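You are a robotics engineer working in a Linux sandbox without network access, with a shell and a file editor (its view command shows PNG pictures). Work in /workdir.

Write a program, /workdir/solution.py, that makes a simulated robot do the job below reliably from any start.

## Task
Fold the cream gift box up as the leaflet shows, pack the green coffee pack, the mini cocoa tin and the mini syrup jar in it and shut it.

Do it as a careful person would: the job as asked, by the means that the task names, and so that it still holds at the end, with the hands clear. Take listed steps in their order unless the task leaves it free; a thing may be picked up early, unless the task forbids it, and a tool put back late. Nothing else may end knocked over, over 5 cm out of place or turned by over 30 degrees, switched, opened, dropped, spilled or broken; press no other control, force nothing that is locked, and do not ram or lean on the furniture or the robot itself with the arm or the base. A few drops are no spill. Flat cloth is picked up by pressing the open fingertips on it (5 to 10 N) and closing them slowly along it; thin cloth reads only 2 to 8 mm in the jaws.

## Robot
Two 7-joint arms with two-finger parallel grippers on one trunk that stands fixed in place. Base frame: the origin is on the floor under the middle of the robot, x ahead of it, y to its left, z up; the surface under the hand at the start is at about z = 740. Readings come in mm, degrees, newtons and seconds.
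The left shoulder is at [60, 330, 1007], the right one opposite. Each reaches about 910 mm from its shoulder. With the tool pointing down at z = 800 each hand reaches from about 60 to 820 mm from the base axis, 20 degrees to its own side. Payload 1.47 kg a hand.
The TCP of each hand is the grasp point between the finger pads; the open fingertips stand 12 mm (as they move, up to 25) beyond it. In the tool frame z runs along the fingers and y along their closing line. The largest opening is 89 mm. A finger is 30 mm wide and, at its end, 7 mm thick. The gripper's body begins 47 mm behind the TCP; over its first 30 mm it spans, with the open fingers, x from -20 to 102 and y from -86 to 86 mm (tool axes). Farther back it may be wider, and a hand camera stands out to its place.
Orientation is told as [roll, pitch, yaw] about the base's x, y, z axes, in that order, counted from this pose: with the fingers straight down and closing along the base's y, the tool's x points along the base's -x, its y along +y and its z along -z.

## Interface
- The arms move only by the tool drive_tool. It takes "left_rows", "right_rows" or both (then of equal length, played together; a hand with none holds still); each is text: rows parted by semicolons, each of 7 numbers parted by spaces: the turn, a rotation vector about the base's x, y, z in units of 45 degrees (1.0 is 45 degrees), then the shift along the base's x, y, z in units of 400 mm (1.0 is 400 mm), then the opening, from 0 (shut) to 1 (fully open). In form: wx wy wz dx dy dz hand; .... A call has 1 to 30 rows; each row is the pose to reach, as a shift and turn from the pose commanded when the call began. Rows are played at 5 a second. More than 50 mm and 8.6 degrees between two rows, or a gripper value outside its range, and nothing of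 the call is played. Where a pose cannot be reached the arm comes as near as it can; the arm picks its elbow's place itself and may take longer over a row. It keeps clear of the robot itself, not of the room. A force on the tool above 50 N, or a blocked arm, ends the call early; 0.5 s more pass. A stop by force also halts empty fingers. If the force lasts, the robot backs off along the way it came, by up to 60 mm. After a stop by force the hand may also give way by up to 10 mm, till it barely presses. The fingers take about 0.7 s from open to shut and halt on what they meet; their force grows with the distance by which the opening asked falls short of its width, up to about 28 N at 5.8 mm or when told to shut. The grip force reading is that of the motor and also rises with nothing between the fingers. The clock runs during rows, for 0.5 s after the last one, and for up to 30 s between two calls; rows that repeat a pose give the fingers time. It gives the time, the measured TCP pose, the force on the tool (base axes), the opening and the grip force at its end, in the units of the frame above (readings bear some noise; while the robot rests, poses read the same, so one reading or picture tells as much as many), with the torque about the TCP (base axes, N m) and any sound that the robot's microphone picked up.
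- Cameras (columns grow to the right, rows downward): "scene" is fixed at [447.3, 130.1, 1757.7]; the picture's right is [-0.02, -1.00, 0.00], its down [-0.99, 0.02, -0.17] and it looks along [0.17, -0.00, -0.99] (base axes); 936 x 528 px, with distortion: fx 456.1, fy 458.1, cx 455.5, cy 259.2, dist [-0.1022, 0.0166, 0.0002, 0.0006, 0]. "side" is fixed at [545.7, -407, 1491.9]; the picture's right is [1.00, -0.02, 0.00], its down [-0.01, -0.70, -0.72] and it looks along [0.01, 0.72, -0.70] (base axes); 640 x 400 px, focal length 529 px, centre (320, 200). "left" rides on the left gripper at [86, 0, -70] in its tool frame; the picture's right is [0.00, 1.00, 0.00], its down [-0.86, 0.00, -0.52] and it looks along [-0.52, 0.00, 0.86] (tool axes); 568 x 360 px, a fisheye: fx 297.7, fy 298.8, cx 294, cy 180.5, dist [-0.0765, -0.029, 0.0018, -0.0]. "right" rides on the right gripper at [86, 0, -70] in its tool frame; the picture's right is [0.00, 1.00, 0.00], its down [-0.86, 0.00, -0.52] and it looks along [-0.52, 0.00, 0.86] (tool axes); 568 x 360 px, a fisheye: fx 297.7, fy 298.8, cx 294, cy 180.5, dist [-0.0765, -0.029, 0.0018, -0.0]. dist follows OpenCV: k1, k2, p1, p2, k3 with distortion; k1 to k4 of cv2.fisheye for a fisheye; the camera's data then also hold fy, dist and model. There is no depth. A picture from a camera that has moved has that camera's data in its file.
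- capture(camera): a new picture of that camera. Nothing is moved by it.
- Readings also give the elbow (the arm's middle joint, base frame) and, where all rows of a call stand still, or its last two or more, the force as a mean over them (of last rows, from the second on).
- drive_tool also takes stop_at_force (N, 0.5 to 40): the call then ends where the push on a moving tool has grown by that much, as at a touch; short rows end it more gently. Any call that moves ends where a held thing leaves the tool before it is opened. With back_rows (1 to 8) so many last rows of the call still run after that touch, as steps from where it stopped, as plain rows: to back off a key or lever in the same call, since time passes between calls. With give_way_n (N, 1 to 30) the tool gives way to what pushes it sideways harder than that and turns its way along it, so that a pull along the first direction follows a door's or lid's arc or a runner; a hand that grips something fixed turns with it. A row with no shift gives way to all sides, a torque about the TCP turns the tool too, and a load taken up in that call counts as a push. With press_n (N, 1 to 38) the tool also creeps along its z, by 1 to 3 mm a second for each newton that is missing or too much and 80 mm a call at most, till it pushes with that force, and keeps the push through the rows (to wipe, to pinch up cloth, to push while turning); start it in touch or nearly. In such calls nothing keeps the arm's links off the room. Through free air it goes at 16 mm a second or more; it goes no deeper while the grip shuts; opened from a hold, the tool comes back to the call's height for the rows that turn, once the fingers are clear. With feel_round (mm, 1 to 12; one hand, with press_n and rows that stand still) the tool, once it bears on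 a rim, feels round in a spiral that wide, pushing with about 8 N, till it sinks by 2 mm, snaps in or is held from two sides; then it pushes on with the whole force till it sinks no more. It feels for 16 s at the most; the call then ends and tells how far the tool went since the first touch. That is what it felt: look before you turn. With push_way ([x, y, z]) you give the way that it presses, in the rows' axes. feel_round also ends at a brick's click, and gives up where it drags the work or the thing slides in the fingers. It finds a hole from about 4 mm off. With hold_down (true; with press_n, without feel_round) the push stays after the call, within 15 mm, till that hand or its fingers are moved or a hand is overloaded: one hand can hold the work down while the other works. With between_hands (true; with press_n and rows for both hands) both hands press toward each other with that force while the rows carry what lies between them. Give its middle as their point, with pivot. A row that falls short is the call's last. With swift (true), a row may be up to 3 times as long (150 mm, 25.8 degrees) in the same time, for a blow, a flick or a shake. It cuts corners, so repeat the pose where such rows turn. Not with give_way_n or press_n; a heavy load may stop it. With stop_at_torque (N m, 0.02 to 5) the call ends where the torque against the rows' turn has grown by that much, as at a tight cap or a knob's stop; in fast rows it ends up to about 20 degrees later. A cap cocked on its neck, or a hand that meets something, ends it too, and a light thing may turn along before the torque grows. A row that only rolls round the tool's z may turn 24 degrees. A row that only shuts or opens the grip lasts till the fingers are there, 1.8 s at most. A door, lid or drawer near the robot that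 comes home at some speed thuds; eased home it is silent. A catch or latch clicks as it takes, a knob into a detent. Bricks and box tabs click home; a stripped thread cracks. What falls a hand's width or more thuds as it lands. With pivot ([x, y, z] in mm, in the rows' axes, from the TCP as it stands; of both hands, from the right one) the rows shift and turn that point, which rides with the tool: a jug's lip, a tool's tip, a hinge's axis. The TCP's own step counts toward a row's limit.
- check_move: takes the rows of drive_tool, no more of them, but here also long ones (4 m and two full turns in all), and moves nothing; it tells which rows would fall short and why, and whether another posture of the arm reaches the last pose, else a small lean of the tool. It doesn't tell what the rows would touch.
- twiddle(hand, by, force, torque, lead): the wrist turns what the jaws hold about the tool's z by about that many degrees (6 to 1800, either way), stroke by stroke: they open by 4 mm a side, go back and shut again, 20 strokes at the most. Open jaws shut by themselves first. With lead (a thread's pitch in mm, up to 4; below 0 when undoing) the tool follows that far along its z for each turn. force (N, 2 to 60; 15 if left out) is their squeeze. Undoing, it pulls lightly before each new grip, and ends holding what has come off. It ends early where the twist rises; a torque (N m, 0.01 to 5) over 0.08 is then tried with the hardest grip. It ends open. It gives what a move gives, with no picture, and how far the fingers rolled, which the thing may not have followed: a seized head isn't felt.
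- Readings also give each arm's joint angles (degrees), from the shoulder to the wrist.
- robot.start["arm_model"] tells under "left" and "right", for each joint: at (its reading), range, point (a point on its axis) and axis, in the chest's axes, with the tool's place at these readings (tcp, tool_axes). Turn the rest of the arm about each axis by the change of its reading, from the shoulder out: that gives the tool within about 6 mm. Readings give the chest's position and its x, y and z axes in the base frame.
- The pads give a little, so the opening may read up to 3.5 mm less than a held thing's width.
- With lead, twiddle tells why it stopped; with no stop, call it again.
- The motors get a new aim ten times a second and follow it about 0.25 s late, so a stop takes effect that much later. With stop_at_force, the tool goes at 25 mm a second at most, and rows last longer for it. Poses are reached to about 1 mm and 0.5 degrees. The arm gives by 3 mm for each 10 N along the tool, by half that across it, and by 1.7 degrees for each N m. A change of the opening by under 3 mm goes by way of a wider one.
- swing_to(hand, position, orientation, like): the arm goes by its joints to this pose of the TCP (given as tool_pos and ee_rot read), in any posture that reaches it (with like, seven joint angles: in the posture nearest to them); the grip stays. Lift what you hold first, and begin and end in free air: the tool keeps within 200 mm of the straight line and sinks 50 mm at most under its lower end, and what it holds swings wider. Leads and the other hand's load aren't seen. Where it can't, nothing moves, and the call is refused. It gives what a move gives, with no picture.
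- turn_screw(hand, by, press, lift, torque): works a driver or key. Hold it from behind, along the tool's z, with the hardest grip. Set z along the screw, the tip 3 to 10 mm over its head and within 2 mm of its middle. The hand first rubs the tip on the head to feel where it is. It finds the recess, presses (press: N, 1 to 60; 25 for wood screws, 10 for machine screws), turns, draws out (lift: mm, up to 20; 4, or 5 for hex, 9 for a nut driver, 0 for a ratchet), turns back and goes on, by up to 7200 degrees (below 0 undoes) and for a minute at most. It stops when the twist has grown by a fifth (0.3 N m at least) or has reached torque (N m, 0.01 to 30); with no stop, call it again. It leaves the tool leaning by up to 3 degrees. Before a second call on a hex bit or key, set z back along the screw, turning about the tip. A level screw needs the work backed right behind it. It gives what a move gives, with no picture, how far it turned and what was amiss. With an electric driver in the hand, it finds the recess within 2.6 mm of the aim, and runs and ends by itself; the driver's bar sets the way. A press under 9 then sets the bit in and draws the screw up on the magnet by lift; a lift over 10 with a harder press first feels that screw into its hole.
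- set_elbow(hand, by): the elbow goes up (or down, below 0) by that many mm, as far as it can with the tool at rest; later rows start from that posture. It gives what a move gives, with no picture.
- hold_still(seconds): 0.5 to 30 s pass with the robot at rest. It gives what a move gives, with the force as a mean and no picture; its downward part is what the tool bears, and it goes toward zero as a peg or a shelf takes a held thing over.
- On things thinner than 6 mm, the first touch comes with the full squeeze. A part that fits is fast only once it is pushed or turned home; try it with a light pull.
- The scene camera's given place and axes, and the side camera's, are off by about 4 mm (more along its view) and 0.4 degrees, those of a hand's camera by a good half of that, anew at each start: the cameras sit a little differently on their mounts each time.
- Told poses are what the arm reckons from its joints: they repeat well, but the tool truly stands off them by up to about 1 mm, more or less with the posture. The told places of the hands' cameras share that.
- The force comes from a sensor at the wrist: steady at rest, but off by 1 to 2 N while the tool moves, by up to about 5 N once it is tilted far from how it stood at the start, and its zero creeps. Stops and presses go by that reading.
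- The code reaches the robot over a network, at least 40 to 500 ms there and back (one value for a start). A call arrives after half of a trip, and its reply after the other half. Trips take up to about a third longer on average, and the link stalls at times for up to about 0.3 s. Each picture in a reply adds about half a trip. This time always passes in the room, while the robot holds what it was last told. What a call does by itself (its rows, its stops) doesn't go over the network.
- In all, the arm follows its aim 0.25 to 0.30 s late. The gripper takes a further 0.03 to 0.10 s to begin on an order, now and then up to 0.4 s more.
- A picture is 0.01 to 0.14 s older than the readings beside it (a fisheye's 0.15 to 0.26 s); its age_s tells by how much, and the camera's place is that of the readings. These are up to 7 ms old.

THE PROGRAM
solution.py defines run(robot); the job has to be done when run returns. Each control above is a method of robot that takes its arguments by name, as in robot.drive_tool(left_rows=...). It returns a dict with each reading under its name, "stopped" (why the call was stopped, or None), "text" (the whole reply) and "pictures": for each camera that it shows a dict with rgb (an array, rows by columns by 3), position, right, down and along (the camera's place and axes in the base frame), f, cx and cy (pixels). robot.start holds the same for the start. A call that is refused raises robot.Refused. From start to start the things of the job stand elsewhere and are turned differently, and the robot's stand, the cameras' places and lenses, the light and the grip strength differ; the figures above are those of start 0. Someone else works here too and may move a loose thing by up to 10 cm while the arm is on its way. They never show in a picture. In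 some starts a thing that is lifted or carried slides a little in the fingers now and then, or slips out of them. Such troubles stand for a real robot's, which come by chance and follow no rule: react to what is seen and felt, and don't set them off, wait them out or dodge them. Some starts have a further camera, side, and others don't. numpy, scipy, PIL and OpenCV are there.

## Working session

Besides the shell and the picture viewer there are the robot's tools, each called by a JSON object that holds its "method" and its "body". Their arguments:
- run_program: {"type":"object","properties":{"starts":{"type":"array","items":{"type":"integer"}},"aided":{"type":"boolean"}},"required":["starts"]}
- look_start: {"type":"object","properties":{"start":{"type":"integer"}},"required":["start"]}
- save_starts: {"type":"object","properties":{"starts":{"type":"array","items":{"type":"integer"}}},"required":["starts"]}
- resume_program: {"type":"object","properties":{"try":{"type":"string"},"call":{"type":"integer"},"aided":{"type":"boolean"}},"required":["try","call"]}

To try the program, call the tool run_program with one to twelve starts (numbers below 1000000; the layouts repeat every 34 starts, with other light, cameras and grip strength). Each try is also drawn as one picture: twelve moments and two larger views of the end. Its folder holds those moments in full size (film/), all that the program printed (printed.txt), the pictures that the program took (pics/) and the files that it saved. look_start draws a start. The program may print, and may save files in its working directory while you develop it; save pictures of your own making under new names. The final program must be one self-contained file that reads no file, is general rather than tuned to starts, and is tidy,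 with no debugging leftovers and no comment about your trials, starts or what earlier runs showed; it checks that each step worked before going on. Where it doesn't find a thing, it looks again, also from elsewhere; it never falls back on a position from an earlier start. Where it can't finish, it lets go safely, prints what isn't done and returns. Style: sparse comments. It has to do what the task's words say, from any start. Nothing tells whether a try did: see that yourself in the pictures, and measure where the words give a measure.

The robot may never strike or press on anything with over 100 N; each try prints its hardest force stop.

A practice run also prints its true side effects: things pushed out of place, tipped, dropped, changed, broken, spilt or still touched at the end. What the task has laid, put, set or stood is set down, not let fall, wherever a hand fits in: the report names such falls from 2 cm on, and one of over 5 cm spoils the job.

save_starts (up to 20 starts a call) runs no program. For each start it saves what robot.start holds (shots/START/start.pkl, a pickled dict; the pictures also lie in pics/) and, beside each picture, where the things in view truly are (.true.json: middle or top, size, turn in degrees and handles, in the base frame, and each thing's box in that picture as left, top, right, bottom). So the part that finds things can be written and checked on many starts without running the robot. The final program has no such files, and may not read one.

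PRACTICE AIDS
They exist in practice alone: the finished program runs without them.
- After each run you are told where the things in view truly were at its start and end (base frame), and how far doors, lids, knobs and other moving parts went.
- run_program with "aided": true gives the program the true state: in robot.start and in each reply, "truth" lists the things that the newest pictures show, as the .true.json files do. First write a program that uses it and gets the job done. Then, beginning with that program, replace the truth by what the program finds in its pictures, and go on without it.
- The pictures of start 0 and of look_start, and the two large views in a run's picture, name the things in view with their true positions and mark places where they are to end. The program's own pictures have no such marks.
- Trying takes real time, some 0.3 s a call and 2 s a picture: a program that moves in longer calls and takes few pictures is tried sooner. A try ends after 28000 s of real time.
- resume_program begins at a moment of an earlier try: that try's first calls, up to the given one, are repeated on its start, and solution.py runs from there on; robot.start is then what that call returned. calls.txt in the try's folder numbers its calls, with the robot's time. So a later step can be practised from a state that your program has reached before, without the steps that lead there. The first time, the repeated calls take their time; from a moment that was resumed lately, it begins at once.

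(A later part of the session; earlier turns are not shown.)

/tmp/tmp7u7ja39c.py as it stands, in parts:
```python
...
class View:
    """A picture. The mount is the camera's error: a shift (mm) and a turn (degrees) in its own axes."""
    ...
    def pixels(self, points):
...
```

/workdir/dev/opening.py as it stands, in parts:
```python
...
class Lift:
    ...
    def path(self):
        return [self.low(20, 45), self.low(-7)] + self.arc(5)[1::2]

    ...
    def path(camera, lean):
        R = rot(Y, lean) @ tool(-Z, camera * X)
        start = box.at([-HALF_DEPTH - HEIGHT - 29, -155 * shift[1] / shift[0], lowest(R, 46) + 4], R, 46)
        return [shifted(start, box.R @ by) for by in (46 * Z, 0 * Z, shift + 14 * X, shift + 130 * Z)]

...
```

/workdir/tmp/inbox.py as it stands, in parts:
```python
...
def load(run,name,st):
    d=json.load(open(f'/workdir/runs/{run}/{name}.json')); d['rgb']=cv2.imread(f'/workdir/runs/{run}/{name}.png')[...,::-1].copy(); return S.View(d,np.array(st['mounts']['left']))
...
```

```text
truly, parts that move: cream gift box right front ear turns from 90 (shut) to 0 (open) degrees: -0 at the start, -0 to 150.7 on the way, 89.4 at the end; cream gift box right wall top turns from 90 (shut) to 0 (open) degrees: -0 at the start, -0 to 95.6 on the way, 93 at the end; cream gift box right outer wall turns from 90 (shut) to 0 (open) degrees: -0 at the start, -0 to 90.5 on the way, 89.4 at the end; cream gift box right inner wall turns from 90 (shut) to 0 (open) degrees: 0 at the start, 0 to 109.7 on the way, 86.2 at the end; cream gift box front wall turns from 90 (shut) to 0 (open) degrees: 0 at the start, 0 to 91.3 on the way, 84.2 at the end; cream gift box right back ear turns from 90 (shut) to 0 (open) degrees: 0 at the start, -0.6 to 148.5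 on the way, 89.4 at the end; cream gift box back wall turns from 90 (shut) to 0 (open) degrees: -0 at the start, -0 to 139.8 on the way, 91.5 at the end; cream gift box right lid wing turns from 90 (shut) to 0 (open) degrees: 0 at the start, -1.3 to 172 on the way, 90.6 at the end
Trouble in the step "pack the cocoa tin": the cocoa tin slipped out of the fingers
The box is folded, packed and shut.

start 279: the program ran to its end; ended at 673 s after 383 calls; force stops 0; side effects: none; picture: runs/107_start279/film.png
truly, at the start (base frame, mm): cream gift box middle [573.0, 46.0, 741.0], turned -52.0 degrees; green coffee pack middle [767.0, 472.0, 756.0], turned 118.0 degrees; cream gift box inside top [576.0, 49.0, 743.0], turned -52.0 degrees; mini cocoa tin middle [585.0, 355.0, 758.0], turned 16.0 degrees; mini syrup jar middle [544.0, 501.0, 760.0], turned 52.0 degrees; cream gift box front wall middle [512.0, -1.0, 741.0], turned to 0.0 degrees (shut 90.0, open 0.0); cream gift box left front ear middle [444.0, 87.0, 741.0], turned to -0.0 degrees (shut 90.0, open 0.0); cream gift box right front ear middle [583.0, -88.0, 741.0], turned to -0.0 degrees (shut 90.0, open 0.0); cream gift box left outer wall middle [499.0, 140.0, 741.0], turned to -0.0 degrees (shut 90.0, open 0.0); cream gift box right outer wall middle [646.0, -47.0, 741.0], turned to -0.0 degrees (shut 90.0, open 0.0); cream gift box left wall top middle [481.0, 162.0, 741.0], turned to -0.0 degrees (shut 90.0, open 0.0); cream gift box right wall top middle [664.0, -70.0, 741.0], turned to 0.0 degrees (shut 90.0, open 0.0); cream gift box back wall middle [633.0, 94.0, 741.0], turned to -0.0 degrees (shut 90.0, open 0.0); cream gift box left inner wall middle [464.0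, 184.0, 741.0], turned to -0.0 degrees (shut 90.0, open 0.0); cream gift box right inner wall middle [682.0, -92.0, 741.0], turned to 0.0 degrees (shut 90.0, open 0.0); cream gift box left back ear middle [562.0, 181.0, 741.0], turned to 0.0 degrees (shut 90.0, open 0.0)
truly, at the end (base frame, mm): cream gift box middle [467.0, 10.0, 741.0], turned -90.0 degrees; green coffee pack middle [472.0, -37.0, 759.0], turned 91.0 degrees; cream gift box inside top [471.0, 10.0, 743.0], turned -90.0 degrees; mini cocoa tin middle [490.0, 19.0, 761.0], turned -10.0 degrees; mini syrup jar middle [451.0, 54.0, 763.0], turned -37.0 degrees; cream gift box left wall top middle [467.0, 100.0, 792.0], turned to 90.8 degrees (shut 90.0, open 0.0); cream gift box left front ear middle [435.0, 100.0, 768.0], turned to 89.4 degrees (shut 90.0, open 0.0); cream gift box left outer wall middle [467.0, 103.0, 767.0], turned to 89.4 degrees (shut 90.0, open 0.0); cream gift box left lid wing middle [466.0, 92.0, 773.0], turned to 89.4 degrees (shut 90.0, open 0.0); cream gift box left inner wall middle [467.0, 96.0, 768.0], turned to 88.4 degrees (shut 90.0, open 0.0); cream gift box left back ear middle [495.0, 100.0, 765.0], turned to 89.4 degrees (shut 90.0, open 0.0); cream gift box lid middle [467.0, 10.0, 791.0], turned to 89.7 degrees (shut 90.0, open 0.0); cream gift box front wall middle [413.0, 10.0, 767.0], turned to 84.1 degrees (shut 90.0, open 0.0); cream gift box tuck flap middle [418.0, 10.0, 768.0], turned to 89.4 degrees (shut 90.0, open 0.0); cream gift box right wall top middle [467.0, -80.0, 792.0], turned to 92.7 degrees (shut 90.0, open 0.0); cream gift box right front ear middle [435.0, -80.0, 768.0], turned to 89.4 degrees (shut 90.0, open 0.0)
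truly, parts that move: cream gift box front wall turns from 90 (shut) to 0 (open) degrees: 0 at the start, 0 to 92.1 on the way, 84.1 at the end; cream gift box left front ear turns from 90 (shut) to 0 (open) degrees: -0 at the start, -0 to 154.4 on the way, 89.4 at the end; cream gift box right front ear turns from 90 (shut) to 0 (open) degrees: -0 at the start, -0 to 149 on the way, 89.4 at the end; cream gift box left outer wall turns from 90 (shut) to 0 (open) degrees: -0 at the start, -0 to 90.5 on the way, 89.4 at the end; cream gift box right outer wall turns from 90 (shut) to 0 (open) degrees: -0 at the start, -0 to 90.5 on the way, 89.4 at the end; cream gift box left wall top turns from 90 (shut) to 0 (open) degrees: -0 at the start, -0 to 97.5 on the way, 90.8 at the end; cream gift box right wall top turns from 90 (shut) to 0 (open) degrees: 0 at the start, 0 to 95 on the way, 92.7 at the end; cream gift box back wall turns from 90 (shut) to 0 (open) degrees: -0 at the start, -0 to 139.8 on the way, 91.5 at the end
The box is folded, packed and shut.
```

```bash
cd /workdir && python3 - <<'P'
import cv2,numpy as np,glob,json,sys,os
sys.path.insert(0,'tmp')
from over import S
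ends={247:(529,23),248:(471,14),249:(446,-30),250:(462,17),251:(471,-34),253:(477,-37),254:(465,62),255:(475,-39),256:(460,-33),257:(470,68),258:(475,84),279:(467,10)}
ims=[]
for s,(x,y) in ends.items():
    ps=sorted(glob.glob(f'runs/107_start{s}/pics/*_left.png'))
    # pictures by the left hand from above the box, latest first
    up=[p for p in ps if (lambda d:d['position'][2]>1000 and np.hypot(d['position'][0]-x,d['position'][1]-y)<330)(json.load(open(p[:-4]+'.json')))]
    def crop(p,z,half):
        d=json.load(open(p[:-4]+'.json')); im=cv2.imread(p); d['rgb']=im[...,::-1]
        c=S.View(d,np.zeros(6)).pixels(np.array([x,y,740+z])).astype(int)
        im=cv2.copyMakeBorder(im,200,200,200,200,0)[c[1]+200-half[1]:c[1]+200+half[1],c[0]+200-half[0]:c[0]+200+half[0]]
        im=np.clip(cv2.resize(im,(256,190),interpolation=cv2.INTER_CUBIC)*1.3,0,255).astype(np.uint8); cv2.putText(im,'%d %s'%(s,os.path.basename(p)[:3]),(4,14),0,.5,(0,255,255),1); return im
    wing=[p for p in up if json.load(open(p[:-4]+'.json'))['position'][0]<x-120]
    ims+=[crop(wing[-1],30,(100,74)),crop(ps[-1],30,(130,96))]
cv2.imwrite('tmp/a.png',np.vstack([np.hstack(ims[k:k+6]) for k in range(0,24,6)]))
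P
```

```text
(no output)
```

View /workdir/tmp/a.png

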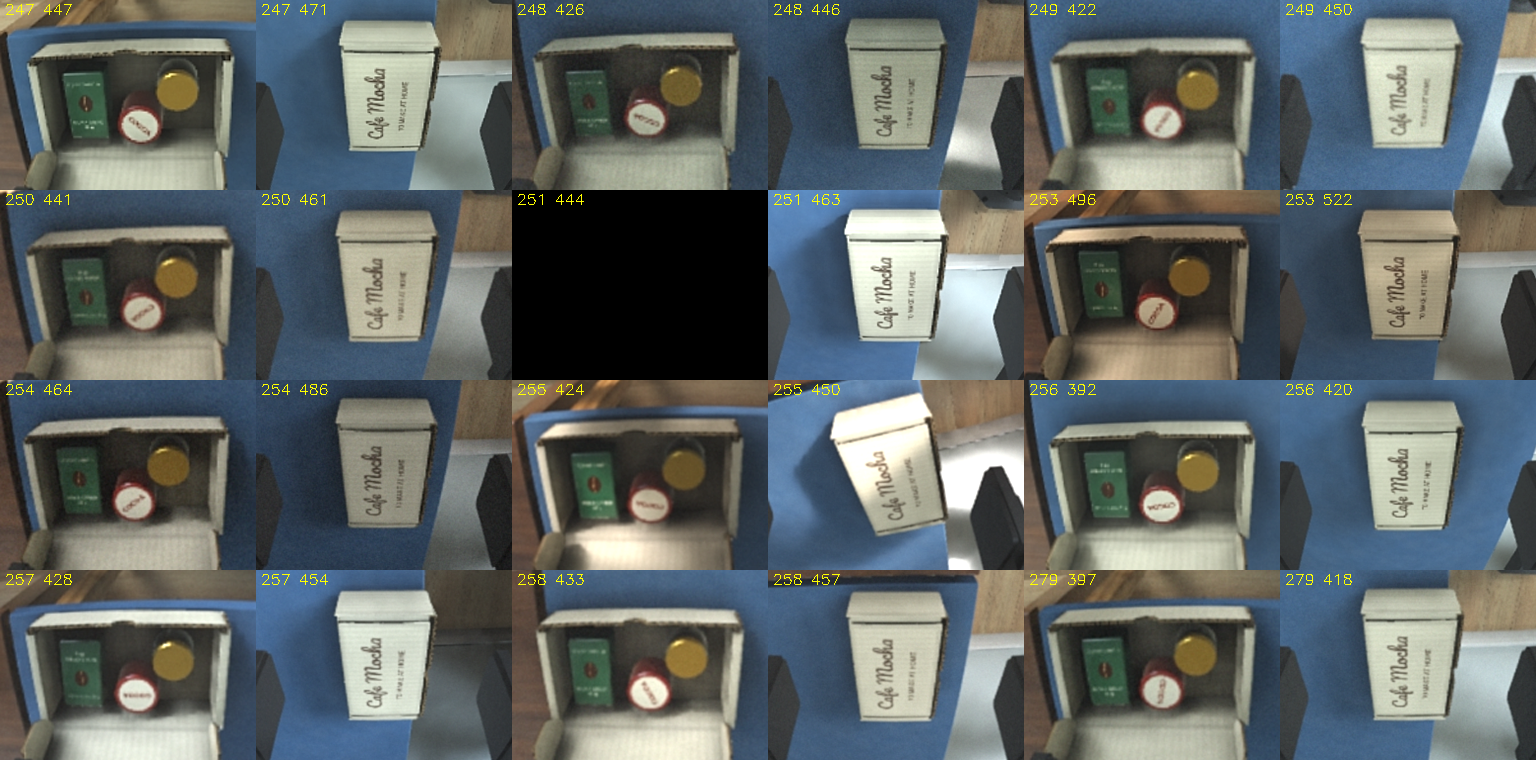

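View /workdir/runs/107_start254/film.png

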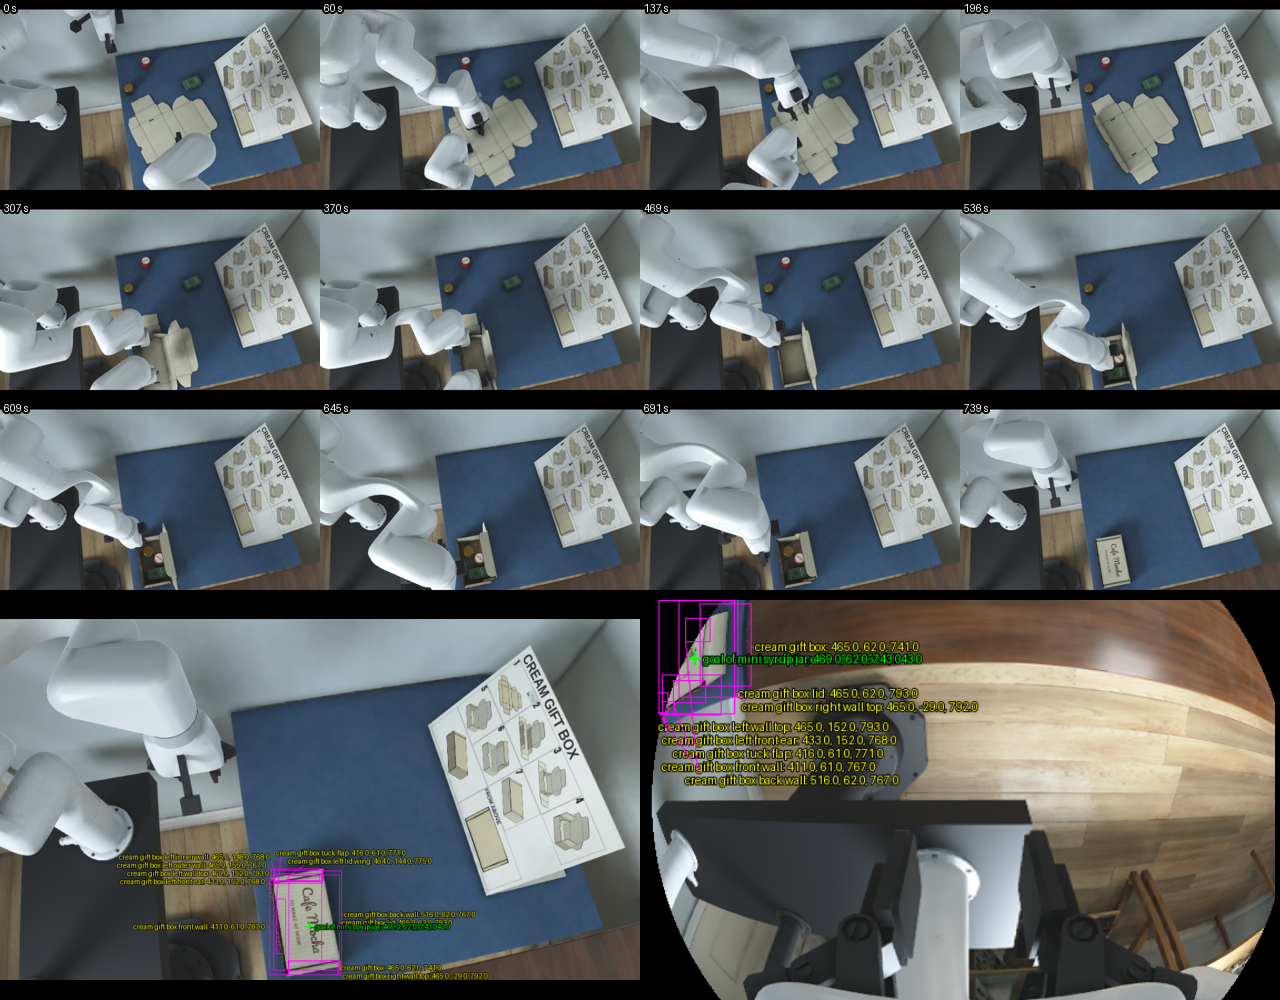

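```bash
cd /workdir && cmp solution.py tmp/final_v5.py && echo same && python3 -m py_compile solution.py && wc -l solution.py && grep -nE "open\(|pickle|imwrite|\.save\(|np\.load|truth|json" solution.py; echo ---; grep -nE "^import|^from" solution.py; echo ---; grep -nE "#" solution.py | head -80; ls -d runs/107_*
```

```text
same
1853 solution.py
---
1:import functools
2:import heapq
3:import itertools
4:import re
6:import cv2
7:import numpy as np
8:from scipy import ndimage, optimize
9:from scipy.spatial.transform import Rotation
---
143:        self.low[3] += 15  # The elbow is never quite straight.
264:                # Card that gives way in the jaws reads like a lost load.
322:            # A stretched arm is soft, and counts as blocked once it lags far behind its aim.
354:        # Near a joint's limit the arm swings its elbow of its own accord.
374:            # Near a singular shoulder or wrist there is no telling which way the arm turns.
490:# The blank, in the frame of its base: x toward the lid, y to the left. Hinges lie at half the card's thickness.
840:        # A faint outline will do where a picture from elsewhere has shown the item in the same place.
1228:            # The wall has been leaned out of the lid's way since; a catch from this low takes it at any angle.
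1451:        # Worked creases no longer drive the tabs in; it takes a long, firm stroke.
runs/107_start247
runs/107_start248
runs/107_start249
runs/107_start250
runs/107_start251
runs/107_start253
runs/107_start254
runs/107_start255
runs/107_start256
runs/107_start257
runs/107_start258
runs/107_start279
```

```bash
cd /workdir && for d in runs/107_*; do echo "== $d"; tail -n 8 $d/printed.txt | cut -c1-220; done
```

```text
== runs/107_start247
Trouble in the step "pack the syrup jar": the syrup jar slipped out of the fingers
The box is folded, packed and shut.
== runs/107_start248
The box is folded, packed and shut.
== runs/107_start249
The box is folded, packed and shut.
== runs/107_start250
The box is folded, packed and shut.
== runs/107_start251
Trouble in the step "shut the lid": it found no way there; nothing moved
The box is folded, packed and shut.
== runs/107_start253
Trouble in the step "lock the left wall": the crease of the front is not bent enough
The box is folded, packed and shut.
== runs/107_start254
Trouble in the step "raise the front wall": a move was stopped: stopped in row 12 (left hand): the force on the tool passed its limit at 50 N (the readings are from after the stop); the commanded pose is now the measured
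Trouble in the step "pack the syrup jar": the syrup jar is not in the fingers: they read 0.0 mm
The box is folded, packed and shut.
== runs/107_start255
The box is folded, packed and shut.
== runs/107_start256
The box is folded, packed and shut.
== runs/107_start257
Trouble in the step "pack the syrup jar": the syrup jar is not in the fingers: they read 0.0 mm
The box is folded, packed and shut.
== runs/107_start258
Trouble in the step "pack the cocoa tin": the cocoa tin slipped out of the fingers
The box is folded, packed and shut.
== runs/107_start279
The box is folded, packed and shut.
```

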